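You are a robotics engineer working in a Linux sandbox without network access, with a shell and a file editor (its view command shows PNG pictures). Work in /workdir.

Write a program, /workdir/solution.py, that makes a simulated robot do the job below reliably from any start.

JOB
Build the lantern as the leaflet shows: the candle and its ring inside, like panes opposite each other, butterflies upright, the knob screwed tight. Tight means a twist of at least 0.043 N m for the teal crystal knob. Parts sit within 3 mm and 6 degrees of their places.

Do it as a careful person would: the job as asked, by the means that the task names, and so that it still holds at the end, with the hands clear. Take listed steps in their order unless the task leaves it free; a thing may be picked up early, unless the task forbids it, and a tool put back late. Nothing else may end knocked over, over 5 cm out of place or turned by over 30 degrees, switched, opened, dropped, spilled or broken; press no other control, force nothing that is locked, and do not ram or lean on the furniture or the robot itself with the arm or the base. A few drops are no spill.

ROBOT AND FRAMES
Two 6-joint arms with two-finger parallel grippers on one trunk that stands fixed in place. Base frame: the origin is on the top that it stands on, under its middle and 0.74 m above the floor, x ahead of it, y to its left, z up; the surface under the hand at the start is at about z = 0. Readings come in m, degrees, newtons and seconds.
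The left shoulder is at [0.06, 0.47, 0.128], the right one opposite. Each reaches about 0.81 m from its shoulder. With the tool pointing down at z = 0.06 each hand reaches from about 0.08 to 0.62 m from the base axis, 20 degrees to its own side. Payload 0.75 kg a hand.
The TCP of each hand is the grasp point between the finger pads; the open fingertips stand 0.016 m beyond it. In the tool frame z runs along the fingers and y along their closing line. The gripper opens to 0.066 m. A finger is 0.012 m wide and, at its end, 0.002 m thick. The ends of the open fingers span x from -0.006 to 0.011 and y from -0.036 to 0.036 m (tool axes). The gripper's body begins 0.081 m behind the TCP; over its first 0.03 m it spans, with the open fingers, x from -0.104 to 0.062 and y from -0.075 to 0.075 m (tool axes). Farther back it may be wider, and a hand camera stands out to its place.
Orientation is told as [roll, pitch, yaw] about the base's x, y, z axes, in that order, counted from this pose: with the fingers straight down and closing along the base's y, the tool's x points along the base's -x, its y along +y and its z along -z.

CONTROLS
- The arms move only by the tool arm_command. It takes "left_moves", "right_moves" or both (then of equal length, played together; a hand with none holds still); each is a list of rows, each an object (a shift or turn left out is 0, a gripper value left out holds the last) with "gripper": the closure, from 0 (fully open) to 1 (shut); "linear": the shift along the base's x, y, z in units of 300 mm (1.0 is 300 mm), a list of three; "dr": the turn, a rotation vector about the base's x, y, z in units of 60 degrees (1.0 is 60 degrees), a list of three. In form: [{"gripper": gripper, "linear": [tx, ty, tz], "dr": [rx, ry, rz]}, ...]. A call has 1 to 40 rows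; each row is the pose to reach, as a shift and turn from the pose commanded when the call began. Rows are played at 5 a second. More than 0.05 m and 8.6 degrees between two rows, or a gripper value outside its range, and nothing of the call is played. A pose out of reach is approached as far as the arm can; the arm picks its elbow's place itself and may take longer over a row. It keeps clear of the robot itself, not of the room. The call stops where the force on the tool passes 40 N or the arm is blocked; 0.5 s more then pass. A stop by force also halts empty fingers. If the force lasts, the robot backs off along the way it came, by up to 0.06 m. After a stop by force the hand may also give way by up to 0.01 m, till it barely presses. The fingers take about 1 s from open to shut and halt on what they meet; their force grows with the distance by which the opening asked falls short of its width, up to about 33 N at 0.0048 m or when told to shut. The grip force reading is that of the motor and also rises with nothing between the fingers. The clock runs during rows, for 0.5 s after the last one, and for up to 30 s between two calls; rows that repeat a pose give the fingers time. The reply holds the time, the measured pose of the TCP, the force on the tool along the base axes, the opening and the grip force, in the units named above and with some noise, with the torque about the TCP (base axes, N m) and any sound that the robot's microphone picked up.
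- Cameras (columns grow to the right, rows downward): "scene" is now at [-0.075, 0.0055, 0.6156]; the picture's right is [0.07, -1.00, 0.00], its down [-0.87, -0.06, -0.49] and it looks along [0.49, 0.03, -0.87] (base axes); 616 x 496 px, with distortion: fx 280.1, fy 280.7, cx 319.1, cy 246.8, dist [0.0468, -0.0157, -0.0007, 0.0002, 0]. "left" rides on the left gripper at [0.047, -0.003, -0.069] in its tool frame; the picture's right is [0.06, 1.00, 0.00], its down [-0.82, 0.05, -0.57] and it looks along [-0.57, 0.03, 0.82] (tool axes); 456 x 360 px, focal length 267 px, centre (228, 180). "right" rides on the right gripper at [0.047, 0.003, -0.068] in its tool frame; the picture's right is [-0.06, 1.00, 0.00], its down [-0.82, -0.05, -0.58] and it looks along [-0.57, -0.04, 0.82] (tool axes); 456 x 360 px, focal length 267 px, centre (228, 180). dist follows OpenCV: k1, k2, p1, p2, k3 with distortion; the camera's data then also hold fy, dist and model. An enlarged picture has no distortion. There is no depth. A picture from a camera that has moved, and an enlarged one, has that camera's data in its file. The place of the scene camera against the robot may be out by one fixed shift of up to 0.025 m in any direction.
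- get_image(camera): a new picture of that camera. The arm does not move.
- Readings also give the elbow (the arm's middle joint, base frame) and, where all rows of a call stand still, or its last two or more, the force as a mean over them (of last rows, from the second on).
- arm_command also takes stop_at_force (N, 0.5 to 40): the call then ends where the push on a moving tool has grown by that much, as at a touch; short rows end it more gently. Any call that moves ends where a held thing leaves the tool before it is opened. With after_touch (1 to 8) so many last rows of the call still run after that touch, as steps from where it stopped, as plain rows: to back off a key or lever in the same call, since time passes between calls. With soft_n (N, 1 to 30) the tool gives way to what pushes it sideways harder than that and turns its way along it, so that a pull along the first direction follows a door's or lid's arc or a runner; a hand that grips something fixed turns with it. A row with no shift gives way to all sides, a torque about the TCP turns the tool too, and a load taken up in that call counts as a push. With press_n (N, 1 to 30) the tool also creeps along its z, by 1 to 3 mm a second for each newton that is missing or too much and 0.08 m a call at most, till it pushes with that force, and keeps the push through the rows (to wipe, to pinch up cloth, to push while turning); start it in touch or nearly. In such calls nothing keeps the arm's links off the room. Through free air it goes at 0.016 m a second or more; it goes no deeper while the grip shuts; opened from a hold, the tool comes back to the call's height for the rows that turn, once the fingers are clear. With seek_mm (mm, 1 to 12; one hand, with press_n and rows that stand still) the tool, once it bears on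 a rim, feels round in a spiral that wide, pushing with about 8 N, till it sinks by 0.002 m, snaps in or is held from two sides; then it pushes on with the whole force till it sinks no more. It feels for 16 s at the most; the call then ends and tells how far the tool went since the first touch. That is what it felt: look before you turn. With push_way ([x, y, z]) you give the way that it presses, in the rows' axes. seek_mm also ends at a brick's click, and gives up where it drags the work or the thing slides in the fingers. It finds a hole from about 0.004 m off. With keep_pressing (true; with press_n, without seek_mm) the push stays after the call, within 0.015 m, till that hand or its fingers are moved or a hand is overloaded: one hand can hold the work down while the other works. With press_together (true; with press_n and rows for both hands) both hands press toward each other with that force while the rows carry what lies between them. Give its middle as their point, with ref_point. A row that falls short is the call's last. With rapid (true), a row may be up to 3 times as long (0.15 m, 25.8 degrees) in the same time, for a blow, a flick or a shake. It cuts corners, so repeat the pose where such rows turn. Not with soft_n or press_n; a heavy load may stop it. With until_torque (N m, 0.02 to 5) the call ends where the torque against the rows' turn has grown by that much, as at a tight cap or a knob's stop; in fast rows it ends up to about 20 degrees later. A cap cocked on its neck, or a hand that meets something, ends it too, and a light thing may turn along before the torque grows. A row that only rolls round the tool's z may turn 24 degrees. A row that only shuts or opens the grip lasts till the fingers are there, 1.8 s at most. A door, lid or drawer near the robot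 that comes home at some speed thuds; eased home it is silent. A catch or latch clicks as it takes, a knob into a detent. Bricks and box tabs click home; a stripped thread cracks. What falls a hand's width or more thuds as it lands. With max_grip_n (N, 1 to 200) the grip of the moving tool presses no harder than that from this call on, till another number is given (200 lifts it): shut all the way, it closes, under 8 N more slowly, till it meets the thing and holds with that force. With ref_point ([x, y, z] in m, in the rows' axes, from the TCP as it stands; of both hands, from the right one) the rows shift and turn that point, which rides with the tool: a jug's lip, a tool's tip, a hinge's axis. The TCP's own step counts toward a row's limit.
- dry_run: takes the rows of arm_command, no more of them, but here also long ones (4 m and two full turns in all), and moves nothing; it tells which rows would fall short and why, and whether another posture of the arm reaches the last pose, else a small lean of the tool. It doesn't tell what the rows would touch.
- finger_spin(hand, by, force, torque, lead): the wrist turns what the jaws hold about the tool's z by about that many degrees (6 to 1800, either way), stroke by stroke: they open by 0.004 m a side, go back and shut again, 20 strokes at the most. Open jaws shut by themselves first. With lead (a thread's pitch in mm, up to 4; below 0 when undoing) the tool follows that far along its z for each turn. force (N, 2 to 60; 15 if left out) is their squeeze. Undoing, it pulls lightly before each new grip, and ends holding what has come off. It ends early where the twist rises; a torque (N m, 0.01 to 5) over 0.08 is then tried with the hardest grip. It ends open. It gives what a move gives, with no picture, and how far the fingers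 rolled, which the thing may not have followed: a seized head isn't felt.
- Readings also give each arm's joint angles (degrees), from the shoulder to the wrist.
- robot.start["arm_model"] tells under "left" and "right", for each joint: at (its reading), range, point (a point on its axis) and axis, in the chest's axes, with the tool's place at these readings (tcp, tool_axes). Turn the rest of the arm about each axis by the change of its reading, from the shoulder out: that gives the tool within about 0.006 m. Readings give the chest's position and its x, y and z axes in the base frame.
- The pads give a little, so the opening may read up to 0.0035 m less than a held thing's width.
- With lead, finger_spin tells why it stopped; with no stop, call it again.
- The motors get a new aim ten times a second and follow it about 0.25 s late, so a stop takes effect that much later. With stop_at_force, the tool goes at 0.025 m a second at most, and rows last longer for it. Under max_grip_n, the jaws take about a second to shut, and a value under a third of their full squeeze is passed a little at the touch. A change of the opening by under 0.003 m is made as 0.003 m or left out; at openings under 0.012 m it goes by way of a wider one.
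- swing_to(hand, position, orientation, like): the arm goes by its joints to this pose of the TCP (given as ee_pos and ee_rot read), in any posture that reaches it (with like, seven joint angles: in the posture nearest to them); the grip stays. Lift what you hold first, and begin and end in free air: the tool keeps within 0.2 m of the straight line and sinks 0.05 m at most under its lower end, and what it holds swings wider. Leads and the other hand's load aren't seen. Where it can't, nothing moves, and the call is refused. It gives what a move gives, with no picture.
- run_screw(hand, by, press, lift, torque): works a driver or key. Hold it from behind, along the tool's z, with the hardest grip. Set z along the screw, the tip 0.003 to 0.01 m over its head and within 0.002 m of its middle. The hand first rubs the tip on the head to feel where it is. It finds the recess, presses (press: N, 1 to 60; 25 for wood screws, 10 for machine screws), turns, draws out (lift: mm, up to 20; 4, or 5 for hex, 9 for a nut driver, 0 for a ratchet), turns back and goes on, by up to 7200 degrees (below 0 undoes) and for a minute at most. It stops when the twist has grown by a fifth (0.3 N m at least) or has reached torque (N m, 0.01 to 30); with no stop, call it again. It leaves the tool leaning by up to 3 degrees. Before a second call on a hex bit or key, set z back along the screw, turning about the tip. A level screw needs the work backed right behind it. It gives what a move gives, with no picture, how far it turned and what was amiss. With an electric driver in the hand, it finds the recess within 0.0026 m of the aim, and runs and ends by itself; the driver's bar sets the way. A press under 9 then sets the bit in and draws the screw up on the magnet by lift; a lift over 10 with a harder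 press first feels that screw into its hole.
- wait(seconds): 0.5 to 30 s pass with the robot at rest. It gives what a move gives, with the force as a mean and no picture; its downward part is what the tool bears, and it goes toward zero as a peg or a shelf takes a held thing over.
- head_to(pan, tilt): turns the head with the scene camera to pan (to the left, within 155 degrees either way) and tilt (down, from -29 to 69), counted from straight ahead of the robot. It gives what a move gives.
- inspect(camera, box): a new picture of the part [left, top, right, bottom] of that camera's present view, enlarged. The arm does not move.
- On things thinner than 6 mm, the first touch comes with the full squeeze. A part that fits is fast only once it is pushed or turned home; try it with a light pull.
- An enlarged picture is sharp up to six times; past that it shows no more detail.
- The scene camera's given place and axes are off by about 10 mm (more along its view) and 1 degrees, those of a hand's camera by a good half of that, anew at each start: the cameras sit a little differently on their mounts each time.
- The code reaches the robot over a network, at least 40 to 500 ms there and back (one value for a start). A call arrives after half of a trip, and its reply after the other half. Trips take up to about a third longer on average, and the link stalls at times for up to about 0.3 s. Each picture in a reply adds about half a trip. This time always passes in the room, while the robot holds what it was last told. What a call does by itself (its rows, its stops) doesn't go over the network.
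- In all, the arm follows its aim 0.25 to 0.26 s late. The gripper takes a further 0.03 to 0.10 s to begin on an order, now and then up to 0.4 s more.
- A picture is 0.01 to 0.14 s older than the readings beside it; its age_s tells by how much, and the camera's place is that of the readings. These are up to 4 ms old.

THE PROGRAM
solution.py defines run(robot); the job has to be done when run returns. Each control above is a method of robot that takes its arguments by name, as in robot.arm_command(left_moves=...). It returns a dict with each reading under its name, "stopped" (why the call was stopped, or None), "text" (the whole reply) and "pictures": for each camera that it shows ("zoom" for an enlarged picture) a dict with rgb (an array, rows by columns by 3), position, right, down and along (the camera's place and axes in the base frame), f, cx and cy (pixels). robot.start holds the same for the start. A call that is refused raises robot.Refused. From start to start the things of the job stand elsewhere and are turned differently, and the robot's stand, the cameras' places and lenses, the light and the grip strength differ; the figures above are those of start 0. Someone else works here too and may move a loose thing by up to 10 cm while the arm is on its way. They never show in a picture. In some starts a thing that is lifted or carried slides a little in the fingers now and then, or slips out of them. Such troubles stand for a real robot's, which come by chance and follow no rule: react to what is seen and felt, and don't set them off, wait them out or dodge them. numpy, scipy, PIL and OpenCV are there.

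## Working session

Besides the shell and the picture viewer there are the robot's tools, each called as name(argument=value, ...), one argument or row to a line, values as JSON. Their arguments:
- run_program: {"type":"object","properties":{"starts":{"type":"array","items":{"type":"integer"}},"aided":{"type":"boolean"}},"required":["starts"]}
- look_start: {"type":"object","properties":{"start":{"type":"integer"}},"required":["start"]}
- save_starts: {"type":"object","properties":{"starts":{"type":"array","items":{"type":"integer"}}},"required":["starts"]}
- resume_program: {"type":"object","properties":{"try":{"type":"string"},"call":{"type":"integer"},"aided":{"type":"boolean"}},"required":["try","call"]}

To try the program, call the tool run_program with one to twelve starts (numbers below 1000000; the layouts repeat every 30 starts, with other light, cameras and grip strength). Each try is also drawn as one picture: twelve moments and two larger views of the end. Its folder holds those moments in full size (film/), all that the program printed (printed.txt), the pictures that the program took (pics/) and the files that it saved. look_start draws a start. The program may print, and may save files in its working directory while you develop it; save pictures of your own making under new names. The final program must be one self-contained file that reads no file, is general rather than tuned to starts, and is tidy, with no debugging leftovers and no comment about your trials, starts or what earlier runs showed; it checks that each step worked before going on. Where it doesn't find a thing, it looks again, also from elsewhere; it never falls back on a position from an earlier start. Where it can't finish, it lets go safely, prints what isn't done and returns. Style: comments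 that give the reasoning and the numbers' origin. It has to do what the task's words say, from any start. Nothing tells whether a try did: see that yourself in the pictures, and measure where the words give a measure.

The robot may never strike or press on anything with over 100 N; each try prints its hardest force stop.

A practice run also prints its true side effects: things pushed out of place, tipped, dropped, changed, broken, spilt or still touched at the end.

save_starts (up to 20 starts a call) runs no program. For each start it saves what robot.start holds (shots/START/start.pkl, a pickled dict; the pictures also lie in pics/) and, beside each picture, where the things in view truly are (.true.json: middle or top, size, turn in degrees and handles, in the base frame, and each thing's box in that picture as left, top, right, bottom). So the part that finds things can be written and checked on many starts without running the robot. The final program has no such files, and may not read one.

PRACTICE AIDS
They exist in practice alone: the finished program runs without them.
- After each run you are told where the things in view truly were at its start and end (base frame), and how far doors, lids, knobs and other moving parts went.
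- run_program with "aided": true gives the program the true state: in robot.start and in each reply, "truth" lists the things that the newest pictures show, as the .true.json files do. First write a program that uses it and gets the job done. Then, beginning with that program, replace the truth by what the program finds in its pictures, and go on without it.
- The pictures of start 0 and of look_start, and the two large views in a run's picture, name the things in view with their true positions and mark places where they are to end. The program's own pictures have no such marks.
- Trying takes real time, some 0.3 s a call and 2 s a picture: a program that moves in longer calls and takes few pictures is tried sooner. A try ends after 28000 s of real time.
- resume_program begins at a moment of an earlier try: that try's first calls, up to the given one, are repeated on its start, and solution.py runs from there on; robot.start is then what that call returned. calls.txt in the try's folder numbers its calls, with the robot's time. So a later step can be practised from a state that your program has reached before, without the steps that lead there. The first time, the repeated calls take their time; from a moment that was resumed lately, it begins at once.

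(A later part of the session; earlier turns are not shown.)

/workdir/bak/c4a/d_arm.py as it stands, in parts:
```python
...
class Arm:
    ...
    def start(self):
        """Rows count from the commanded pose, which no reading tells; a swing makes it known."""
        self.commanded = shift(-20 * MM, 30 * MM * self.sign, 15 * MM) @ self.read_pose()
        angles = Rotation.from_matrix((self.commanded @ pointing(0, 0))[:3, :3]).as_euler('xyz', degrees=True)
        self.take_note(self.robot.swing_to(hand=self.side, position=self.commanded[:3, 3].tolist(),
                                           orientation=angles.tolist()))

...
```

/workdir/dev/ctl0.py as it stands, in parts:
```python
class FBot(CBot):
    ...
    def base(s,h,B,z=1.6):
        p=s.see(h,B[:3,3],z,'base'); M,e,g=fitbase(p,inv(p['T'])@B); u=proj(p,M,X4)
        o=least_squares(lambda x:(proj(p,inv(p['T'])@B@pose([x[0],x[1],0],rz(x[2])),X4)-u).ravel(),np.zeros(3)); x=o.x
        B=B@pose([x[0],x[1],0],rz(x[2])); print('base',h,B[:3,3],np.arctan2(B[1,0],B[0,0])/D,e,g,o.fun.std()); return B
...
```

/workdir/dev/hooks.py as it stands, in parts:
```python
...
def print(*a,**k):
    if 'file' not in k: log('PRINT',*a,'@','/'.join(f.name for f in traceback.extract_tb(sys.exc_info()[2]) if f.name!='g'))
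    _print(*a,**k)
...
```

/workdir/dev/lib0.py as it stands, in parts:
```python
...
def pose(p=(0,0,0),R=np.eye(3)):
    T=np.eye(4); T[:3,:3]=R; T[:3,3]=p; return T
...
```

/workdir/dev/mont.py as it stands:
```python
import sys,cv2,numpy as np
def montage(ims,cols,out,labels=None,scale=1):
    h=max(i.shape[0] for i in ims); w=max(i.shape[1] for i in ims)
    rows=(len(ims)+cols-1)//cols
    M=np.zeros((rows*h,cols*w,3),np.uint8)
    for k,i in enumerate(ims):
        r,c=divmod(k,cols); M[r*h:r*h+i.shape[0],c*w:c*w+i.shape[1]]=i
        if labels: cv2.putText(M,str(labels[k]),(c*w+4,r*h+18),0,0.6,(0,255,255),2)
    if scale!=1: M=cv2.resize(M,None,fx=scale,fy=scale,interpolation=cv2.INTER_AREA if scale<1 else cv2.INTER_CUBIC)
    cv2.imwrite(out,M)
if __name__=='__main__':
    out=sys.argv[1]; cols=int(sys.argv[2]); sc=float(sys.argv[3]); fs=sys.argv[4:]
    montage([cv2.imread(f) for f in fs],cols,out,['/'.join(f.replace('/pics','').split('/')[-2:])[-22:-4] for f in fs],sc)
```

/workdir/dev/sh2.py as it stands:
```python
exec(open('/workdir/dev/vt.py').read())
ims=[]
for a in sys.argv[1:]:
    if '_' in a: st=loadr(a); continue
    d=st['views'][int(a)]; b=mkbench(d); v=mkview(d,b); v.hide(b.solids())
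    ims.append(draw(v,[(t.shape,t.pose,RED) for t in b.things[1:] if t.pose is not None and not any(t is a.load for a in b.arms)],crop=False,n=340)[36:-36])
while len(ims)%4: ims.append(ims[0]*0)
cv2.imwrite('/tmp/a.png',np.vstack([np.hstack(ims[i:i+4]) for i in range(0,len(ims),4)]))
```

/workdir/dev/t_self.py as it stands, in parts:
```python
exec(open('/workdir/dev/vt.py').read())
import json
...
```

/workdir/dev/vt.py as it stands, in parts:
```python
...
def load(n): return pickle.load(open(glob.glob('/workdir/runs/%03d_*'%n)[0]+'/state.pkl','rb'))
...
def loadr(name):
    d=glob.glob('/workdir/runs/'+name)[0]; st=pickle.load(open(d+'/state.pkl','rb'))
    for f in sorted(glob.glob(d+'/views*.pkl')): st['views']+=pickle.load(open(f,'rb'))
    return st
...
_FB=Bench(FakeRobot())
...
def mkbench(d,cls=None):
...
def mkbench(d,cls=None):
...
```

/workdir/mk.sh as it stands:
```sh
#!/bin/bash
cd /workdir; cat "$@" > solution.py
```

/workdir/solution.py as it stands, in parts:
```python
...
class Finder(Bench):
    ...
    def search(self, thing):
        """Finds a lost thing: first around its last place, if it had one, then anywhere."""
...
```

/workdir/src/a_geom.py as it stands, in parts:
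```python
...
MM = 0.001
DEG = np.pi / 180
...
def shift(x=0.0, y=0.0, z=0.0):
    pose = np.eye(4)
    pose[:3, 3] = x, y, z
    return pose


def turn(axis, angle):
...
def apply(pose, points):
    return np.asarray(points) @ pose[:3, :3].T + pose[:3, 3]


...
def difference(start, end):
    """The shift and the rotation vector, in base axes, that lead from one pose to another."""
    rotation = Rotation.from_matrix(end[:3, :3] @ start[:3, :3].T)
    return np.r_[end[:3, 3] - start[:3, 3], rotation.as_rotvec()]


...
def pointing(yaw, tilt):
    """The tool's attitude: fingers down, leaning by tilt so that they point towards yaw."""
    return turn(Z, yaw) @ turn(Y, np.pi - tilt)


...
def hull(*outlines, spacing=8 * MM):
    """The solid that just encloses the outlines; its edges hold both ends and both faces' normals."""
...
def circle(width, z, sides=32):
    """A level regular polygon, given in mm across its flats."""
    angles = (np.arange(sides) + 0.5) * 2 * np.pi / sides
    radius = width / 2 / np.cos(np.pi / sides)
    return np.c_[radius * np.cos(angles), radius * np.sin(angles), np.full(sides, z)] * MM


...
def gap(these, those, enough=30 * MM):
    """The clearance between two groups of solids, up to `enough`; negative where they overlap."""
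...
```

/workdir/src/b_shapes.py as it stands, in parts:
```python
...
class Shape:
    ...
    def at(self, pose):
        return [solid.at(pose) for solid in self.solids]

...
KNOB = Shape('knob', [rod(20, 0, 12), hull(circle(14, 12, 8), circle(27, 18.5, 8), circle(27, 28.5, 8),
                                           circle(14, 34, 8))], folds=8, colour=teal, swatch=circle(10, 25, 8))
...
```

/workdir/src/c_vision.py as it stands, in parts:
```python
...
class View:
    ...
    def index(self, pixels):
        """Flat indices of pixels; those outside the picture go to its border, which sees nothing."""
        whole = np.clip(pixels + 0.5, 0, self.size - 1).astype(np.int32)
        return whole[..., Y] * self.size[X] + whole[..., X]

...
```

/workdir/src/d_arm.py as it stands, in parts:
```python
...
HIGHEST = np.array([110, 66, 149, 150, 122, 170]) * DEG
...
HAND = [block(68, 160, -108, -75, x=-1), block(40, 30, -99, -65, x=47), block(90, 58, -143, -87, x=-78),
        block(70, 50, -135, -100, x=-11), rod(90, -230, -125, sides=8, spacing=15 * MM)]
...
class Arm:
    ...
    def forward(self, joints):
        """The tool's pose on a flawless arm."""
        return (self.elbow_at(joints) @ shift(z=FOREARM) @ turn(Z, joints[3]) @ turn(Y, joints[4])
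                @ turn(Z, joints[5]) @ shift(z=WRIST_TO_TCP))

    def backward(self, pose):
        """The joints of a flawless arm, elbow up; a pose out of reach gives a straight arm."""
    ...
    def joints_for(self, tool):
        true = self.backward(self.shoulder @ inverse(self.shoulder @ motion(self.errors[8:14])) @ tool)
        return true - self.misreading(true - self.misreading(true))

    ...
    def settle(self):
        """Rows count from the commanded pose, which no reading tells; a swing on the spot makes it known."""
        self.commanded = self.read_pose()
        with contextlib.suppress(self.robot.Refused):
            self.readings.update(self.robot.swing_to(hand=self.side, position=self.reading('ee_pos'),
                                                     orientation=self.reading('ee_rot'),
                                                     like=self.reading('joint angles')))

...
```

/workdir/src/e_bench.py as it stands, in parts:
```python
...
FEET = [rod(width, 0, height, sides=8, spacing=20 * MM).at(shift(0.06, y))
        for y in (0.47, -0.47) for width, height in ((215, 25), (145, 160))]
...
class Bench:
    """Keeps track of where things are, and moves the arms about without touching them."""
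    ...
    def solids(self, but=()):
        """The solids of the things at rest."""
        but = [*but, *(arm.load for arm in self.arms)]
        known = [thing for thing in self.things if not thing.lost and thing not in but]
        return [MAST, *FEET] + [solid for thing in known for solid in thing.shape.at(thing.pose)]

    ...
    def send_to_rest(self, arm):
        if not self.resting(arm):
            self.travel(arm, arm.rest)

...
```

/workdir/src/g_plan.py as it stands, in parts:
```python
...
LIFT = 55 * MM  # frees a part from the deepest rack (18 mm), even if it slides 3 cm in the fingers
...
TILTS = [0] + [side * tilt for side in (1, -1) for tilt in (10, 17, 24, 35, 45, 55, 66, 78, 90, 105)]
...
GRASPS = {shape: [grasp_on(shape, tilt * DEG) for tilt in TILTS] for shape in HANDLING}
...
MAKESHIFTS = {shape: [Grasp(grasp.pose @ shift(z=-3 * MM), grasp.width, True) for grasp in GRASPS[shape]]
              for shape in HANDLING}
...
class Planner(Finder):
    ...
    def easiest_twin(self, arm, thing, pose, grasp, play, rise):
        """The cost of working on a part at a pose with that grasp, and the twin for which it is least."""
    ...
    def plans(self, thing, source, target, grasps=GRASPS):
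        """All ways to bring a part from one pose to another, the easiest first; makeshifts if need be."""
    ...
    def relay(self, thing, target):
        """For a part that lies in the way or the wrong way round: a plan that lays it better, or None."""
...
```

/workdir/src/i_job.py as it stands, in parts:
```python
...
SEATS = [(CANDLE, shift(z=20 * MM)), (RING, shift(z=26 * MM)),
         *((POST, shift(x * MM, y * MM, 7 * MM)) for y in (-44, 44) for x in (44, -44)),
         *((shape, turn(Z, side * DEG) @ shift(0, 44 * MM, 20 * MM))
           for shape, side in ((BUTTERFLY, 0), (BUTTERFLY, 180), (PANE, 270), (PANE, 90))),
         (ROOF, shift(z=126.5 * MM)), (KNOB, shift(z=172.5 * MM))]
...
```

```bash
cd /workdir && cat dev/t_moved.py; cat > dev/t_k5.py <<'E'
exec(open('/workdir/dev/vt.py').read())
for run in ('039_start5','043_start138','043_start143','038_start24'):
    st=loadr(run); d=[d for d in st['views'] if 'eye_up' in d['tag'] and d['things'][13][3] is None and d['things'][12][3] is not None][0]
    b=mkbench(d); k=b.knob; T=b.base.pose@SEATS[-1][1]
    def show(p):
        q=p.arm.joints_for(p.source@p.grasp.pose)
        return (p.arm.side[0],(GRASPS[KNOB]+MAKESHIFTS[KNOB]).index(p.grasp),round(float(p.cost),2),int(q[2]/DEG),int(1e3*gap(p.arm.solids(q)[2:3],FEET[1::2],.2)))
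    print(run,k.middle,[show(p) for p in b.plans(k,k.pose,T)],[show(p) for p in b.plans(k,k.pose,T,MAKESHIFTS)])
    r=b.relay(k,T); print('   relay',r and show(r))
E
python dev/t_k5.py
```

```text
# how often a displaced part has no plan
__name__='x'
exec(open('/workdir/dev/t_plan.py').read())
def staged(i,name):
    b=world(i)
    if b is None: return None
    b.place(b.base,WORKPLACE)
    for sh,seat in SEATS:
        parts=[x for x in b.things if x.shape is sh and x.on is not b.base]; T=b.base.pose@seat
        if sh.name==name: return b,parts[0],T
        parts[0].pose=T; parts[0].on=b.base
def cases(name,n,seed=0,clear=8*MM):
    rng=np.random.default_rng(seed); k=0
    while k<n:
        i=int(rng.integers(30)); s=staged(i,name)
        if s is None: continue
        b,p,T=s; a=rng.uniform(0,2*np.pi); r=rng.uniform(.04,.1); m=shift(*p.middle)
        p.pose=shift(r*np.cos(a),r*np.sin(a))@m@turn(Z,rng.uniform(-30,30)*DEG)@inverse(m)@p.pose
        if BOARD.at(b.board.pose)[0].distance(p.middle[None]*(1,1,0)+(0,0,.004))[0]>0 and p.middle[2]>.017: p.pose=raised(p.pose,-.008)
        g=gap(p.shape.at(p.pose),b.solids(but=[p,b.board])+[b.leaflet()])
        if g<clear or gap(p.shape.at(p.pose),BOARD.at(b.board.pose))<-.003: continue
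        k+=1; yield i,b,p,T,g
if len(sys.argv)>2:
    for name in sys.argv[2:]:
        c=collections.Counter(); t0=time.time()
        for i,b,p,T,g in cases(name,int(sys.argv[1])):
            if b.plans(p,p.pose,T): c['direct']+=1
            elif b.relay(p,T): c['relay']+=1
            else: c['none']+=1; print(' none',name,i,(p.middle*1e3).round(),'axis',p.pose[:3,2].round(1),'gap %.0f'%(g*1e3),flush=True)
        print(name,dict(c),'%.0fs'%(time.time()-t0),flush=True)
039_start5 [ 0.22 -0.38  0.01] [('r', 35, 1.91, 147, 29)] [('r', 35, 1.91, 147, 29)]
   relay ('r', 20, 0.6, 146, 28)
043_start138 [ 0.16 -0.3   0.02] [('r', 5, 0.46, 148, 30), ('r', 15, 0.75, 148, 30)] [('r', 26, 1.46, 147, 31), ('r', 36, 1.74, 147, 30)]
   relay ('r', 20, 0.09, 146, 30)
043_start143 [ 0.28 -0.3   0.02] [] []
   relay ('r', 8, 0.11, 123, 160)
038_start24 [ 0.26 -0.35  0.02] [] []
   relay ('r', 18, 0.09, 147, 40)
```

```bash
cd /workdir && (timeout 560 python dev/t_moved.py 70 knob > /tmp/k.txt 2>&1 &  timeout 560 python dev/t_moved.py 60 candle ring roof > /tmp/c.txt 2>&1; wait); cat /tmp/k.txt /tmp/c.txt; python - <<'E'
import pickle
s=pickle.load(open('/workdir/shots/0/start.pkl','rb'))
print([j['range'] for j in s['arm_model']['right']['joints']])
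E
```

```text
 none knob 6 [ 151. -213.   22.] axis [0.8 0.6 0. ] gap 9
knob {'relay': 22, 'direct': 47, 'none': 1} 199s
 none candle 12 [-76. 208.  11.] axis [-0.5 -0.8  0. ] gap 30
 none candle 12 [-84. 181.  11.] axis [ 0.2 -1.   0. ] gap 30
candle {'direct': 57, 'none': 2, 'relay': 1} 77s
ring {'direct': 60} 28s
roof {'direct': 60} 6sTraceback (most recent call last):
  File "<stdin>", line 3, in <module>
KeyError: 'joints'
```

```bash
cd /workdir && cat > dev/t_k5.py <<'E'
exec(open('/workdir/dev/vt.py').read())
HIGHEST[2]=160*DEG
for run in ('039_start5','043_start138','043_start143','038_start24','040_start116'):
    st=loadr(run); d=[d for d in st['views'] if 'eye_up' in d['tag'] and d['things'][13][3] is None and d['things'][12][3] is not None][0]
    b=mkbench(d); k=b.knob; T=b.base.pose@SEATS[-1][1]; out=[]
    for i,g in enumerate(GRASPS[KNOB]+MAKESHIFTS[KNOB]):
      for a in b.arms:
        c,tw=b.easiest_twin(a,k,k.pose,g,g.play,LIFT)
        if tw is not None:
            q=a.joints_for(tw@g.pose); hand=HAND[0].at(a.forward(q))
            out.append('%s%s c%.1f e%d g%d%s'%(a.side[0],(TILTS+['m%d'%t for t in TILTS]+['E']*6)[i],c,q[2]/DEG,1e3*gap([hand],FEET[1::2],.2),'*'*(b.easiest_twin(a,k,T,g,.007,.034)[1] is not None)))
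    print(run,k.middle,out)
s=pickle.load(open('/workdir/shots/0/start.pkl','rb')); m=s['arm_model']['right']; print(m.keys() if isinstance(m,dict) else type(m), m.get('range'))
E
python dev/t_k5.py
```

```text
039_start5 [ 0.22 -0.38  0.01] ['r90 c0.5 e149 g29', 'r105 c0.7 e146 g28', 'r-90 c0.5 e149 g29', 'r-105 c0.6 e146 g30', 'rm45 c0.3 e149 g31*', 'rm78 c0.2 e150 g29', 'rm90 c0.1 e149 g29', 'rm105 c0.3 e146 g29', 'rm-35 c0.7 e147 g31*', 'rm-45 c0.5 e149 g31*', 'rm-78 c0.1 e150 g29', 'rm-90 c0.1 e149 g29', 'rm-105 c0.1 e146 g30', 'rE c0.2 e150 g74', 'rE c0.9 e123 g104', 'rE c0.2 e140 g84', 'rE c0.6 e140 g82', 'rE c0.4 e132 g93', 'rE c0.8 e132 g93']
043_start138 [ 0.16 -0.3   0.02] ['r45 c0.2 e148 g32*', 'r55 c0.2 e149 g30*', 'r105 c0.1 e146 g21', 'r-45 c0.5 e148 g32*', 'r-55 c0.3 e149 g30*', 'r-105 c0.1 e146 g21', 'rm45 c0.2 e147 g33*', 'rm55 c0.2 e149 g29*', 'rm105 c0.1 e146 g22', 'rm-45 c0.5 e147 g32*', 'rm-55 c0.3 e149 g30*', 'rm-105 c0.1 e146 g22', 'rE c0.1 e140 g76', 'rE c0.1 e131 g87']
043_start143 [ 0.28 -0.3   0.02] ['r78 c0.0 e123 g160', 'r90 c0.0 e132 g151', 'r105 c0.2 e143 g117', 'r-90 c0.4 e132 g150', 'r-105 c0.5 e143 g115', 'rm78 c0.0 e123 g160', 'rm90 c0.0 e131 g151', 'rm105 c0.2 e143 g117', 'rm-90 c0.4 e131 g149', 'rm-105 c0.5 e143 g115', 'rE c0.1 e129 g112', 'rE c0.1 e129 g112', 'rE c0.1 e131 g115', 'rE c0.1 e131 g115', 'rE c0.1 e126 g109', 'rE c0.1 e126 g109']
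038_start24 [ 0.26 -0.35  0.02] ['r45 c0.3 e155 g30*', 'r55 c0.2 e154 g34*', 'r66 c0.1 e151 g38*', 'r78 c0.1 e147 g43', 'r90 c0.1 e142 g57', 'r105 c0.2 e135 g72', 'r-35 c0.7 e155 g27*', 'r-45 c0.5 e155 g30*', 'r-55 c0.3 e154 g34*', 'r-66 c0.1 e151 g39*', 'r-78 c0.1 e147 g43', 'r-90 c0.0 e142 g57', 'r-105 c0.0 e135 g74', 'rm45 c0.3 e155 g30*', 'rm55 c0.2 e153 g34*', 'rm66 c0.2 e151 g38*', 'rm78 c0.1 e146 g43', 'rm90 c0.1 e141 g58', 'rm105 c0.2 e135 g72', 'rm-35 c0.7 e155 g27*', 'rm-45 c0.5 e155 g30*', 'rm-55 c0.3 e153 g34*', 'rm-66 c0.2 e151 g38*', 'rm-78 c0.1 e146 g43', 'rm-90 c0.0 e141 g58', 'rm-105 c0.0 e135 g74', 'rE c0.3 e143 g88', 'rE c0.1 e143 g90', 'rE c0.4 e151 g61', 'rE c0.2 e126 g132', 'rE c0.4 e135 g110', 'rE c0.1 e135 g112']
040_start116 [ 0.26 -0.37  0.01] ['rm66 c0.7 e132 g94*', 'rm78 c0.5 e136 g81', 'rm90 c0.3 e140 g67', 'rm105 c0.2 e144 g58', 'rm-45 c1.4 e124 g115*', 'rm-55 c1.2 e128 g105*', 'rm-66 c1.0 e132 g93*', 'rm-78 c0.7 e136 g79', 'rm-90 c0.4 e140 g65', 'rm-105 c0.2 e144 g58', 'rE c0.5 e139 g102', 'rE c0.3 e139 g104', 'rE c0.6 e148 g64', 'rE c0.5 e148 g66', 'rE c0.7 e130 g107', 'rE c0.5 e130 g109']
dict_keys(['at', 'range', 'point', 'axis', 'slides', 'tcp', 'tool_axes']) [[-175.0, 175.0], [-104.0, 70.0], [0.0, 0.0], [2.0, 178.0], [-175.0, 175.0], [-105.0, 126.0], [-175.0, 175.0]]
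```

```bash
cd /workdir && cat > exp/probe_self.py <<'E'

import pickle,re
def run(robot):
    b=Bench(robot); a=b.arms[1]; a.settle(); b.send_to_rest(a); rng=np.random.default_rng(1); R=[]
    while len(R)<160:
        az=rng.uniform(-10,105)*DEG; way=np.array([np.cos(az),np.sin(az),0])
        att=pointing(az+rng.uniform(-180,180)*DEG,rng.uniform(-55,55)*DEG)
        z=rng.uniform(.02,.045) if len(R)%4 else rng.uniform(.06,.14)
        Q=[a.backward(shift(*((.06,-.47,z)+r*way))@att) for r in np.arange(.36,.08,-.003)]
        Q=[q for q in Q if q[2]<176*DEG and 14*DEG<q[4]<122*DEG and abs(q[3])<150*DEG and abs(q[5])<170*DEG and q[1]>-45*DEG]
        g=[gap(a.solids(q,.049)[:-1],FEET[3:],.2) for q in Q]
        Q=[q for q,x in zip(Q,g) if x<.07][:28]
        if len(Q)<15 or np.abs(np.diff(Q,axis=0)).max()>.2: continue
        Q=list(np.linspace(a.joints,Q[0],12)[1:-1])+Q
        steps=[difference(a.commanded,a.forward(q)) for q in Q]
        try: r=robot.dry_run(right_moves=[dict(linear=(s[:3]/.3).tolist(),dr=(s[3:]/(60*DEG)).tolist(),gripper=.26) for s in steps])
        except robot.Refused as e: r=dict(text='REFUSED '+str(e))
        R.append((Q,r['text']))
        if len(R)<3: print(r['text'][:400])
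    pickle.dump(R,open('probe.pkl','wb'))
E
./mk.sh src/[a-e]_*.py exp/probe_self.py
```

```text
(no output)
```

run_program(
  starts=[5],
  aided=true,
)

```text
start 5: the program ran to its end; ended at 64 s after 162 calls; force stops 0; side effects: none; picture: runs/045_start5/film.png
truly, at the start (base frame, m): lantern base middle [0.346, -0.035, 0.021], turned -43.0 degrees; cream votive candle middle [0.145, 0.094, 0.045], turned 103.0 degrees; gold candle ring middle [0.12, -0.191, 0.014], turned 120.0 degrees; lantern post middle [0.251, 0.09, 0.082], turned -90.0 degrees; butterfly pane middle [0.249, -0.19, 0.066], turned -90.0 degrees; lantern post middle [0.299, 0.09, 0.082], turned -90.0 degrees; teal pane middle [0.345, -0.19, 0.066], turned -90.0 degrees; lantern post middle [0.347, 0.09, 0.082], turned -90.0 degrees; butterfly pane middle [0.297, -0.19, 0.066], turned -90.0 degrees; lantern post middle [0.395, 0.09, 0.082], turned -90.0 degrees; teal pane middle [0.393, -0.19, 0.066], turned -90.0 degrees; lantern roof middle [0.295, 0.237, 0.033], turned 71.0 degrees; teal crystal knob middle [0.226, -0.378, 0.013], turned -52.0 degrees; post rack middle [0.323, 0.09, 0.019], turned -90.0 degrees; leaflet middle [0.54, -0.035, 0.133], turned -90.0 degrees; green project board middle [0.273, -0.035, 0.004], turned -90.0 degrees
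truly, at the end (base frame, m): lantern base middle [0.346, -0.035, 0.021], turned -43.0 degrees; cream votive candle middle [0.145, 0.094, 0.045], turned 103.0 degrees; gold candle ring middle [0.12, -0.191, 0.014], turned 120.0 degrees; lantern post middle [0.251, 0.09, 0.082], turned -90.0 degrees; butterfly pane middle [0.249, -0.19, 0.066], turned -90.0 degrees; lantern post middle [0.299, 0.09, 0.082], turned -90.0 degrees; teal pane middle [0.345, -0.19, 0.066], turned -90.0 degrees; lantern post middle [0.347, 0.09, 0.082], turned -90.0 degrees; butterfly pane middle [0.297, -0.19, 0.066], turned -90.0 degrees; lantern post middle [0.395, 0.09, 0.082], turned -90.0 degrees; teal pane middle [0.393, -0.19, 0.066], turned -90.0 degrees; lantern roof middle [0.295, 0.237, 0.033], turned 71.0 degrees; teal crystal knob middle [0.226, -0.378, 0.013], turned -52.0 degrees; post rack middle [0.323, 0.09, 0.019], turned -90.0 degrees; leaflet middle [0.54, -0.035, 0.133], turned -90.0 degrees; green project board middle [0.273, -0.035, 0.004], turned -90.0 degrees
right hand would fall short: row 11, 12, 13, 14, 15, 16, 17, 18, 19, 20, 21, 22, 23, 24, 25, 26, 27, 28, 29, 30, 31, 32, 33, 34, 35, 36, 37, 38 (row 11: joint 6 at its end (1 is at the shoulder); short by 0.004 m and 27.0 degrees; another posture of the arm reaches the last pose)
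every row is in reach
```

```bash
cd /workdir && cp bak/c9b/solution.py solution.py && cat > dev/t_probe.py <<'E'
exec(open('/workdir/dev/vt.py').read())
import re
np.set_printoptions(precision=0)
R=pickle.load(open('runs/045_start5/probe.pkl','rb')); a=_FB.arms[1]
print(collections.Counter((re.findall(r'\(row \d+: ([^;(]*)',t) or [t[:30]])[0] for _,t in R))
def feat(q):
    S=a.solids(q,.049); ax=np.array([.06,-.47])
    return np.array([np.linalg.norm(s.points[:,:2]-ax,axis=1).min() for s in S[:-1]])*1e3
H=[];OK=[]
for Q,t in R:
    m=re.search(r'\(row (\d+): the arm would meet',t)
    if m and int(m.group(1))>11: H.append(Q[int(m.group(1))-1]); OK.append(Q[int(m.group(1))-2])
    elif 'every' in t: OK.append(Q[-1])
if __name__=='__main__':
    for q in sorted(H,key=lambda q:q[2])[::2]: print(q/DEG,feat(q),'z %.0f'%(a.forward(q)[2,3]*1e3))
E
python dev/t_probe.py
```

```text
Counter({"the arm would meet the robot's body": 106, 'every row is in reach': 43, 'joint 6 at its end ': 10, 'joint 4 at its end ': 1})
[ 74.  14. 137.   8.  83.   5.] [119.  96. 151. 128. 200. 179. 188.] z 25
[ 33.   5. 138. -12.  81. 170.] [142. 111. 143. 190. 101. 161. 181.] z 39
[ 30. -11. 139. -14.  82. -20.] [108. 157. 119. 122. 194. 159. 159.] z 79
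[ 14.   5. 140.   0.  79.   0.] [108. 107. 149. 117. 204. 173. 175.] z 33
[ 19.   6. 140.  17.  75.  14.] [157. 112. 129. 133. 199. 171. 176.] z 25
[  39.   10.  140.   21.   76. -166.] [106. 158. 120. 180. 111. 156. 176.] z 21
[  31.    8.  141.   25.   75. -163.] [110. 170. 113. 180. 119. 157. 172.] z 24
[-26. -14. 142.  15.  95.  16.] [114.  68.  94.  90. 158. 130. 135.] z 108
[122.  -0. 143. -21.  71. -21.] [108. 168. 110. 133. 188. 160. 163.] z 31
[ 67.  -6. 143.   6.  74.   8.] [128. 109. 132. 103. 196. 155. 151.] z 43
[111.  -5. 144. -16.  71. 161.] [159. 105. 111. 181.  90. 140. 155.] z 37
[ 21.  -2. 144.  25.  68.  27.] [185. 116. 104. 146. 183. 161. 158.] z 32
[ -32.   -8.  145.   23.   69. -150.] [112. 181.  98. 178. 123. 145. 151.] z 43
[ 98. -10. 145. -23.  77. -27.] [ 95. 163.  88. 125. 167. 143. 143.] z 62
[  38.   -8.  146.   17.   63. -152.] [112. 177. 103. 184. 109. 142. 152.] z 29
[-23. -10. 146.  20.  65.  32.] [181. 111.  96. 138. 178. 151. 146.] z 39
[107.  -7. 147. -25.  69. -29.] [105. 177.  91. 137. 170. 148. 144.] z 41
[ 76.   6. 147. -40.  72. -22.] [118. 199.  97. 159. 164. 158. 149.] z 31
[142.  -9. 148. -37.  85. 150.] [183. 102.  79. 150. 128. 136. 131.] z 91
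[ 67.   8. 148. -46.  68. -22.] [133. 214. 108. 173. 168. 166. 152.] z 24
[ 55. -14. 148. -17.  59. -40.] [114. 186.  95. 142. 177. 150. 141.] z 35
[ -11.  -15.  148.   17.   62. -143.] [106. 176.  88. 173. 115. 133. 136.] z 40
[  -5.  -24.  149.   20.   68. -129.] [100. 180.  76. 154. 127. 131. 118.] z 70
[ 51. -17. 149.  -9.  59. -32.] [108. 166.  99. 117. 182. 141. 135.] z 37
[  29.  -16.  149.   16.   56. -133.] [114. 191.  92. 176. 134. 142. 136.] z 34
[ 12. -15. 149. -17.  59. 141.] [177. 105.  85. 171. 118. 132. 133.] z 34
[ 79. -11. 150.   3.  66.   5.] [111.  99. 116.  82. 181. 135. 126.] z 27
[ 31. -10. 150. -24.  58. -38.] [110. 187.  89. 147. 166. 147. 135.] z 23
[  66.   -1.  150.   40.   61. -149.] [125. 206. 101. 170. 152. 156. 142.] z 21
[  55.  -16.  150.    9.   53. -141.] [111. 174.  94. 180. 103. 129. 134.] z 27
[ -4. -11. 151.  25.  55.  44.] [195. 115.  91. 155. 162. 149. 134.] z 22
[ 39.   7. 151. -51.  67. 159.] [211. 129. 104. 169. 155. 159. 142.] z 27
[  48.  -21.  151.   14.   56. -122.] [108. 188.  83. 163. 134. 138. 123.] z 43
[ 48. -23. 152.  13.  54.  69.] [193. 113.  88. 153. 147. 143. 123.] z 44
[ 59. -22. 152. -21.  54. 111.] [196. 116.  91. 157. 144. 146. 126.] z 44
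[ 76. -11. 152.  30.  55.  44.] [196. 115.  91. 156. 155. 147. 130.] z 22
[ 31. -16. 152. -24.  54. -54.] [115. 195.  91. 156. 152. 146. 127.] z 29
[   5.   -6.  152.   47.   57. -141.] [132. 214. 106. 171. 157. 161. 141.] z 30
[ 49. -12. 153.  35.  64.  38.] [188. 107.  82. 147. 142. 138. 121.] z 43
[104. -21. 153. -12.  52. -64.] [109. 189.  84. 149. 150. 140. 121.] z 32
[ 64. -23. 153.   3.  59.  16.] [129. 104. 108.  81. 176. 123. 109.] z 38
[ 52. -17. 153. -28.  52. -61.] [119. 200.  95. 163. 147. 150. 130.] z 31
[ 60. -11. 153. -43.  51. 129.] [211. 130. 103. 168. 158. 158. 138.] z 28
[ 49. -20. 154.  25.  52.  63.] [193. 112.  87. 155. 140. 142. 122.] z 34
[ 50. -20. 154.  21.  50.  68.] [193. 112.  88. 156. 140. 143. 123.] z 30
[ 18. -23. 155.  -6.  46.  61.] [177. 110.  83. 124. 164. 130. 112.] z 31
[ 34. -21. 155. -30.  49. -72.] [114. 194.  85. 164. 135. 139. 119.] z 36
[ 88. -23. 156.  -6.  45.  66.] [174. 103.  76. 124. 156. 126. 107.] z 25
[ 98. -23. 157. -28.  50. 109.] [184. 103.  75. 140. 136. 130. 110.] z 33
[ 63. -23. 158.  16.  42. -79.] [104. 177.  74. 125. 151. 124. 100.] z 21
[ 86. -33. 158.   0.  54.  -4.] [107. 110. 100.  66. 165. 108.  85.] z 39
[ 19. -30. 159.   3.  46. -23.] [117. 138. 104.  78. 166. 112.  84.] z 32
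[ 47. -32. 162. -20.  38.  57.] [153. 110.  88.  90. 150. 105.  72.] z 31
```

```bash
cd /workdir && python - <<'E'
__name__='x'
exec(open('/workdir/dev/t_probe.py').read())
T=[a.forward(q) for q in H]; ax=np.array([.06,-.47]); best=[]
def rad(t,x,y,z):
    P=apply(t,np.array([(x,y,z),(x,-y,z)])*MM); r=np.linalg.norm(P[:,:2]-ax,axis=1); return r.min()*1e3,P[r.argmin()]
for x,y,z in itertools.product(range(-30,31,10),range(0,91,10),range(-130,21,10)):
    r=np.array([rad(t,x,y,z)[0] for t in T]); best.append((r.std(),x,y,z,r.mean(),r.min(),r.max()))
for b in sorted(best)[:4]: print(np.round(b,1))
_,x,y,z,*_=sorted(best)[0]
im=np.full((400,800,3),255,np.uint8)
for t in T:
    r,p=rad(t,x,y,z); d=(p[:2]-ax)*1e3
    cv2.circle(im,(int(100+d[0]*1.7),int(300-d[1]*1.7)),2,(0,0,int(min(255,p[2]*1500))),-1); cv2.circle(im,(int(400+r*2),int(390-p[2]*2000)),2,0,-1)
cv2.circle(im,(100,300),3,(255,0,0)); cv2.imwrite('/tmp/a.png',im)
print(sorted(round(rad(a.forward(q),x,y,z)[0]) for q in OK)[:30])
E
```

```text
Counter({"the arm would meet the robot's body": 106, 'every row is in reach': 43, 'joint 6 at its end ': 10, 'joint 4 at its end ': 1})
[ 10. -10.  10. -60. 162. 133. 206.]
[ 10. -10.  20. -60. 155. 128. 202.]
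[ 11. -10.  20. -50. 153. 122. 208.]
[ 11. -10.  10. -70. 164. 137. 199.]
[136, 136, 138, 139, 139, 139, 140, 141, 141, 142, 142, 143, 143, 144, 147, 148, 148, 148, 149, 151, 151, 151, 152, 152, 153, 153, 154, 154, 154, 154]
```

View /tmp/a.png

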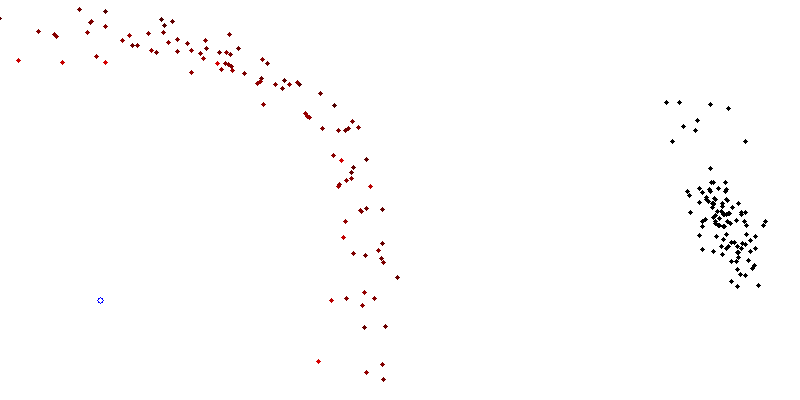

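```bash
cd /workdir && python - <<'E'
__name__='x'
exec(open('/workdir/dev/t_probe.py').read())
from scipy.optimize import minimize
np.set_printoptions(precision=1)
ax=np.array([.06,-.47,0])
def pts(q):
    S=a.solids(q,.049); return (np.vstack([s.points for s in S[:2]])-ax)*1e3,(np.vstack([s.points for s in S[2:-1]])-ax)*1e3
P=[pts(q) for q in H]
def g(v,p):
    r0,k,r1,sq,m=v; o=[]
    for j,p in enumerate(p):
        r=np.linalg.norm(p[:,:2],axis=1); ang=np.arctan2(p[:,1],p[:,0])
        R=np.maximum(r0-sq*np.cos(4*ang)-k*np.maximum(p[:,2]-20,0),r1); o.append((r-R).min()+m*j)
    return min(o)
for v0 in ([120,.5,75,0,5],[125,.3,70,3,10]):
    s=minimize(lambda v:np.mean([np.sqrt(1+g(v,p)**2) for p in P]),v0,method='Nelder-Mead',options=dict(maxfev=700,initial_simplex=np.vstack([v0,v0+np.diag([8,.2,8,4,6])])))
    e=np.array([g(s.x,p) for p in P]); print(s.x.round(2),e.std(),np.sort(e)[[0,3,10,-10,-4,-1]])
for i in np.argsort(-e)[:6]: print(e[i].round(1),H[i]/DEG,feat(H[i]),(a.forward(H[i])[:3,3]-ax)*1e3)
for q in ([73.5,1,147.6,-39.4,63.6,152.4],[-13.3,-8.7,154.5,52.3,54.7,41.4],[103,1,148,-45,67,-29],[83,1,141,-20,71,-23],[-21,0,152,53,64,-148]): print(g(s.x,pts(np.array(q)*DEG)))
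E
```

```text
Counter({"the arm would meet the robot's body": 106, 'every row is in reach': 43, 'joint 6 at its end ': 10, 'joint 4 at its end ': 1})
[113.5   0.2  81.8   4.5   6.9] 7.5894088257631696 [-19.8 -18.  -10.8   9.5  12.4  14.1]
[113.5   0.2  81.7   4.5   6.9] 7.5894083237421865 [-19.8 -18.  -10.8   9.5  12.4  14.1]
14.1 [ 29.8 -10.7 139.4 -14.3  82.1 -20.5] [107.7 157.2 119.  122.2 193.7 159.3 159.4] [144.6  26.7  79.5]
12.9 [  66.    -1.4  150.1   40.1   61.1 -148.9] [125.5 206.2 101.  169.8 152.  156.  141.7] [-44.4 177.5  21.2]
12.7 [ -3.9  -5.5 151.4  40.4  56.7  38.5] [209.8 128.7 104.3 169.3 159.2 159.2 140.1] [162.1  97.2  21.8]
12.4 [ 27.4 -17.9 140.4  -1.3  83.7  -2.4] [114.6 119.3 132.3  97.3 196.7 151.4 143.6] [116.5  55.4  91.3]
12.4 [112.3   3.5 147.6 -37.7  67.4 -24.1] [118.7 198.7  97.5 158.9 165.8 157.3 147.9] [ 54.2 165.4  23.5]
11.9 [ -32.5   -7.9  145.1   22.6   68.5 -150.1] [111.7 181.4  97.8 178.  122.6 144.8 150.8] [161.  -17.8  42.9]
12.416916011648038
12.136989029222615
24.11023984719905
15.967973204698495
12.577443963335934
```

```bash
cd /workdir && python - <<'E'
__name__='x'
exec(open('/workdir/dev/t_probe.py').read())
np.set_printoptions(precision=1)
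ax=np.array([.06,-.47,0])
def TT(Q):
    T=np.array([a.forward(q) for q in Q]); T[:,:3,3]=(T[:,:3,3]-ax)*1e3; return T
T=TT(H); rng=np.random.default_rng(0)
def g(v,T):
    o=[]
    for x,y,z,h,r in v.reshape(-1,5):
        for s in (1,-1): o.append(np.linalg.norm(T[:,:3]@(x,s*y,z,1)-(0,0,h),axis=1)-r)
    return np.min(o,0)
K=TT(np.array([[73.5,1,147.6,-39.4,63.6,152.4],[-13.3,-8.7,154.5,52.3,54.7,41.4],[103,1,148,-45,67,-29],[83,1,141,-20,71,-23],[-21,0,152,53,64,-148]])*DEG)
for n in (1,2,3):
    S=[least_squares(lambda v:np.r_[g(v,T),.003*v],np.tile([0,30,-50,60,150.],n)+rng.normal(0,30,5*n),loss='soft_l1',f_scale=2) for _ in range(25)]
    s=min(S,key=lambda s:s.cost); e=g(s.x,T); print(s.x.reshape(-1,5),e.std(),np.sort(e)[[0,3,10,-10,-4,-1]],g(s.x,K))
E
```

```text
Counter({"the arm would meet the robot's body": 106, 'every row is in reach': 43, 'joint 6 at its end ': 10, 'joint 4 at its end ': 1})
[[ -3.1 -24.3 -53.7  36.8 156.7]] 8.749146378162571 [-14.9 -10.8  -6.4   8.5  17.2  56.6] [ 9.1 17.2 14.5 13.6 16.2]
[[   1.6    8.  -132.7  -36.2  242.2]
 [  -3.3  -29.   -37.4   43.4  143.5]] 5.833992890022673 [-14.1  -9.3  -6.4   7.7   9.2  25.7] [ 6.7  1.9  9.3 13.6 -4.1]
[[  -2.1   27.6  -65.7   27.3  160.3]
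 [   0.4   36.1   -5.8   49.1  124.1]
 [-127.1 -187.4 -170.     3.4  118.7]] 5.485776361899008 [-21.3  -9.5  -5.9   7.3  10.1  17.3] [ 7.4  9.8 12.3 12.4 11.5]
```

```bash
cd /workdir && python - <<'E'
__name__='x'
exec(open('/workdir/dev/t_probe.py').read())
ax=np.array([.06,-.47,0])
im=np.full((420,1260,3),255,np.uint8)
for q in H:
    S=a.solids(q,.049)
    for j,s in enumerate(S[:4]):
        p=(s.points-ax)*1e3; r=np.linalg.norm(p[:,:2],axis=1); col=[(0,0,255),(0,0,255),(0,160,0),(255,0,0)][j]
        w=apply(turn(Z,-q[0]),p)
        for pp,rr,ww in zip(p,r,w):
            if rr<150 and pp[2]<200:
                im[int(410-pp[2]*2),int(rr*2)]=col
                if pp[2]<75: im[int(270-pp[1]*1.6)%420,int(540+pp[0]*1.6)]=col
                elif pp[2]<160: im[int(210-ww[1]*1.6)%420,int(900+ww[0]*1.6)]=col
cv2.circle(im,(540,270),160,0); cv2.circle(im,(900,210),120,0)
cv2.imwrite('/tmp/a.png',im)
for Q,t in R[:14]: print(t[:36],t[t.find('('):][:110])
E
```

```text
Counter({"the arm would meet the robot's body": 106, 'every row is in reach': 43, 'joint 6 at its end ': 10, 'joint 4 at its end ': 1})
right hand would fall short: row 11, (row 11: joint 6 at its end (1 is at the shoulder); short by 0.004 m and 27.0 degrees; another posture of the 
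every row is in reach h
right hand would fall short: row 28, (row 28: the arm would meet the robot's body; short by 0.003 m and 0.0 degrees; no clear posture reaches the l
right hand would fall short: row 24, (row 24: the arm would meet the robot's body; short by 0.004 m and 0.0 degrees; no clear posture reaches the l
every row is in reach h
right hand would fall short: row 29, (row 29: the arm would meet the robot's body; short by 0.003 m and 0.0 degrees; no clear posture reaches the l
every row is in reach h
right hand would fall short: row 33, (row 33: the arm would meet the robot's body; short by 0.004 m and 0.0 degrees; no clear posture reaches the l
right hand would fall short: row 38  (row 38: the arm would meet the robot's body; short by 0.005 m and 0.0 degrees; no clear posture reaches the l
right hand would fall short: row 35, (row 35: the arm would meet the robot's body; short by 0.005 m and 0.0 degrees; no clear posture reaches the l
right hand would fall short: row 36, (row 36: the arm would meet the robot's body; short by 0.004 m and 0.0 degrees; no clear posture reaches the l
right hand would fall short: row 29, (row 29: the arm would meet the robot's body; short by 0.004 m and 0.0 degrees; no clear posture reaches the l
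right hand would fall short: row 34, (row 34: the arm would meet the robot's body; short by 0.005 m and 0.0 degrees; no clear posture reaches the l
right hand would fall short: row 11, (row 11: joint 6 at its end (1 is at the shoulder); short by 0.003 m and 32.0 degrees; no clear posture reache
```

View /tmp/a.png

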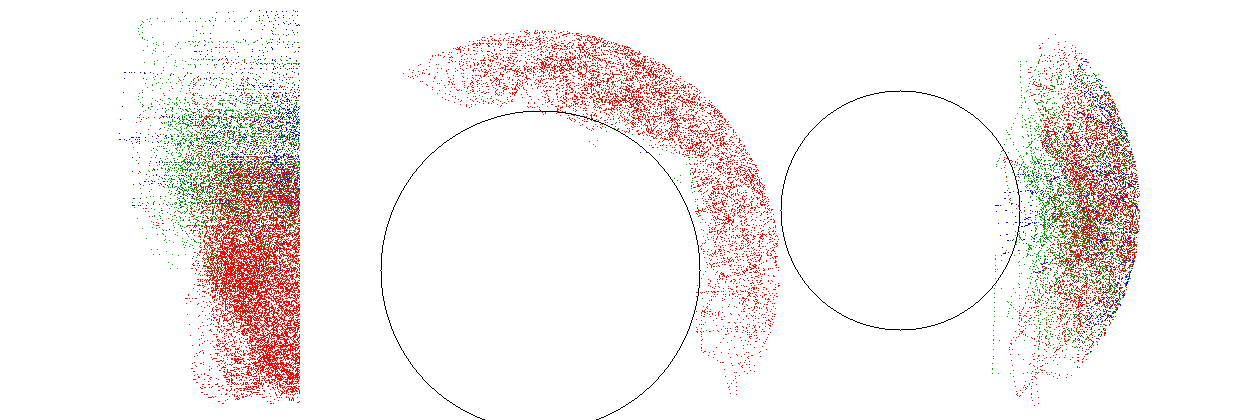

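```bash
cd /workdir && python - <<'E'
__name__='x'
exec(open('/workdir/dev/t_probe.py').read())
K=np.array([[73.5,1,147.6,-39.4,63.6,152.4],[-13.3,-8.7,154.5,52.3,54.7,41.4],[103,1,148,-45,67,-29],[83,1,141,-20,71,-23],[-21,0,152,53,64,-148]])*DEG
for w0,w1 in ((255,190),(270,170),(280,160),(290,150),(270,150)):
    F=[hull(circle(w0,0,16),circle(w1,160,16),spacing=.02).at(shift(.06,-.47))]
    e=np.sort([gap(a.solids(q,.049),F)*1e3 for q in H]); print(w0,w1,e[[0,10,53,-10,-4,-2,-1]],np.array([gap(a.solids(q,.049),F)*1e3 for q in K]))
E
grep -h -B1 " eye_up v[0-9]* 0\.[345]" runs/043_*/log.txt | grep -v '^--' | cut -c15-75 | sed 's/  */ /g' | paste - - | head -20; grep -H " eye_up v[0-9]* 0\.4" runs/04[023]_*/log.txt | cut -c1-70;  grep -H "register v[0-9]* 0\.4" runs/043_*/log.txt | cut -c1-70;  grep -H "stands_at.*True 0\.4" runs/043_*/log.txt | cut -c1-90
```

```text
Counter({"the arm would meet the robot's body": 106, 'every row is in reach': 43, 'joint 6 at its end ': 10, 'joint 4 at its end ': 1})
255 190 [-39. -28. -15.  -6.  -3.   4.   4.] [ -2. -10.   1.   5.  -9.]
270 170 [-35. -27. -13.  -5.  -0.   4.   5.] [ -0. -10.   2.   3. -10.]
280 160 [-34. -26. -12.  -4.  -0.   3.   5.] [ -0. -11.   1.  -0. -11.]
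290 150 [-34. -26. -12.  -3.  -0.   3.   5.] [ -0. -11.  -1.  -4. -11.]
270 150 [-29. -23.  -8.   1.   5.   8.   9.] [ 3. -6.  5.  4. -6.]
3 == post left cost 0.06 tilt 17 from (350.0 88.7 17.0) to (2	0 eye_up v52 0.58 -0.7 -0.6 0.1 | 0.0 -0.0 0.1 TRUE(-
8 == post left cost 0.06 tilt 17 from (348.2 95.0 17.0) to (2	4 eye_up v53 0.51 0.0 0.1 -0.3 | -0.0 0.1 -0.0 TRUE(-
2 == post left cost 0.06 tilt 17 from (342.3 91.6 17.0) to (2	2 eye_up v50 0.48 0.7 -0.1 -0.1 | 0.0 0.0 -0.0 TRUE(2
4 == post left cost 0.06 tilt 17 from (340.6 93.8 17.0) to (2	2 eye_up v50 0.56 0.1 -0.5 -0.0 | -0.0 0.1 0.1 TRUE(4
7 == post left cost 0.06 tilt 17 from (342.4 92.3 17.0) to (2	3 eye_up v50 0.54 -0.1 -0.2 -0.1 | -0.0 0.1 -0.1 TRUE(2
0 == post left cost 0.06 tilt 17 from (344.2 84.2 17.0) to (3	6 eye_up v52 0.47 0.8 0.5 0.1 | -0.0 0.0 -0.1 TRUE(-
6 == butterfly pane right cost 0.00 tilt 0 from (247.0 -195.3	1 eye_up v80 0.59 -0.1 -0.1 -0.1 | -0.1 0.0 0.1 TRUE(0
runs/042_start121/log.txt: 201   405  341 eye_up v52 0.49   0.6  -0.4 
runs/042_start131/log.txt: 541  1305 1733 eye_up v173 0.47  -0.2  -0.3
runs/042_start131/log.txt: 543  1307 1735 eye_up v174 0.47  -0.3   0.2
runs/043_start139/log.txt: 178   415  422 eye_up v50 0.48   0.7  -0.1 
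runs/043_start143/log.txt: 181   364  386 eye_up v52 0.47   0.8   0.5 
runs/043_start133/log.txt: 605  1200 1251 register v108 0.46  -0.7  -0
runs/043_start137/log.txt: 552  1035 1177 register v104 0.43  -0.1  -0
runs/043_start142/log.txt: 525  1086 1214 stands_at teal pane True 0.45  -0.0   0.0   1.2 
```

```bash
cd /workdir && python dev/sh2.py 043_start139 50 043_start143 52 042_start121 52 043_start138 53 043_start133 108 043_start137 104 043_start142 $(grep -B1 "stands_at teal pane True 0.45" runs/043_start142/log.txt | grep -oE "v[0-9]+" | tr -d v)
```

```text
(no output)
```

View /tmp/a.png

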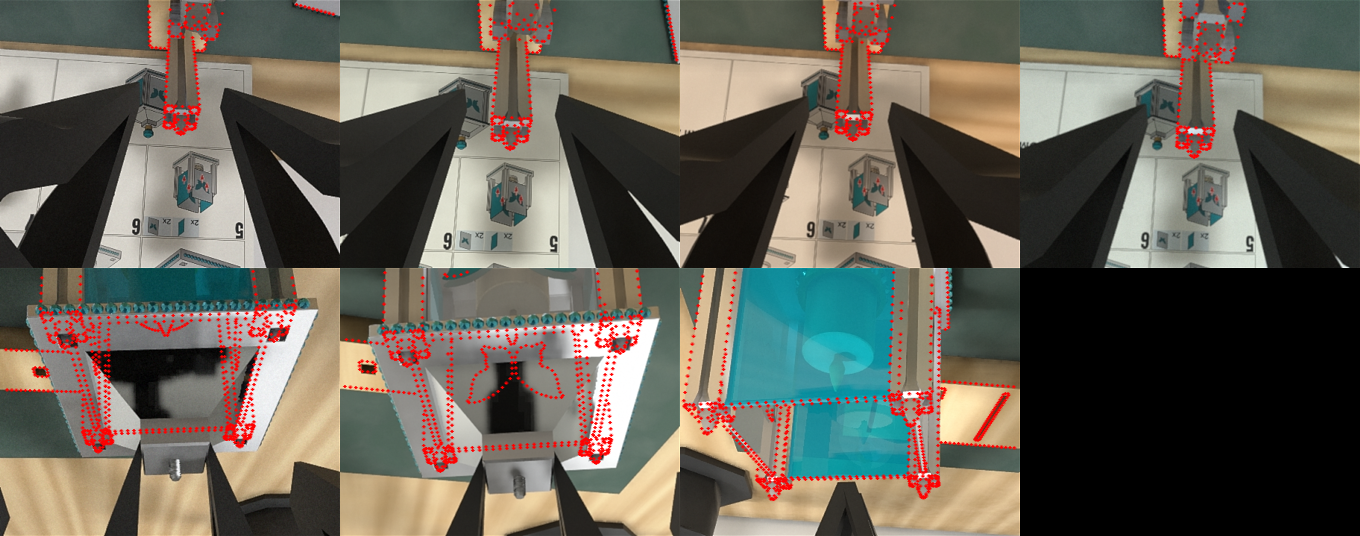

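```bash
cd /workdir && python - <<'E'
import glob,cv2,numpy as np
fs=sorted(glob.glob('runs/044_start154/pics/*.png')); print(len(fs))
fs=fs[52:100]; ims=[]
for f in fs:
    im=cv2.resize(cv2.imread(f),(152,120),interpolation=cv2.INTER_AREA)[::-1,::-1].copy(); cv2.putText(im,f.split('/')[-1][:3],(2,12),0,.45,(0,0,255),1); ims.append(im)
cv2.imwrite('/tmp/a.png',np.vstack([np.hstack(ims[i:i+8]) for i in range(0,48,8)]))
E
```

```text
122
```

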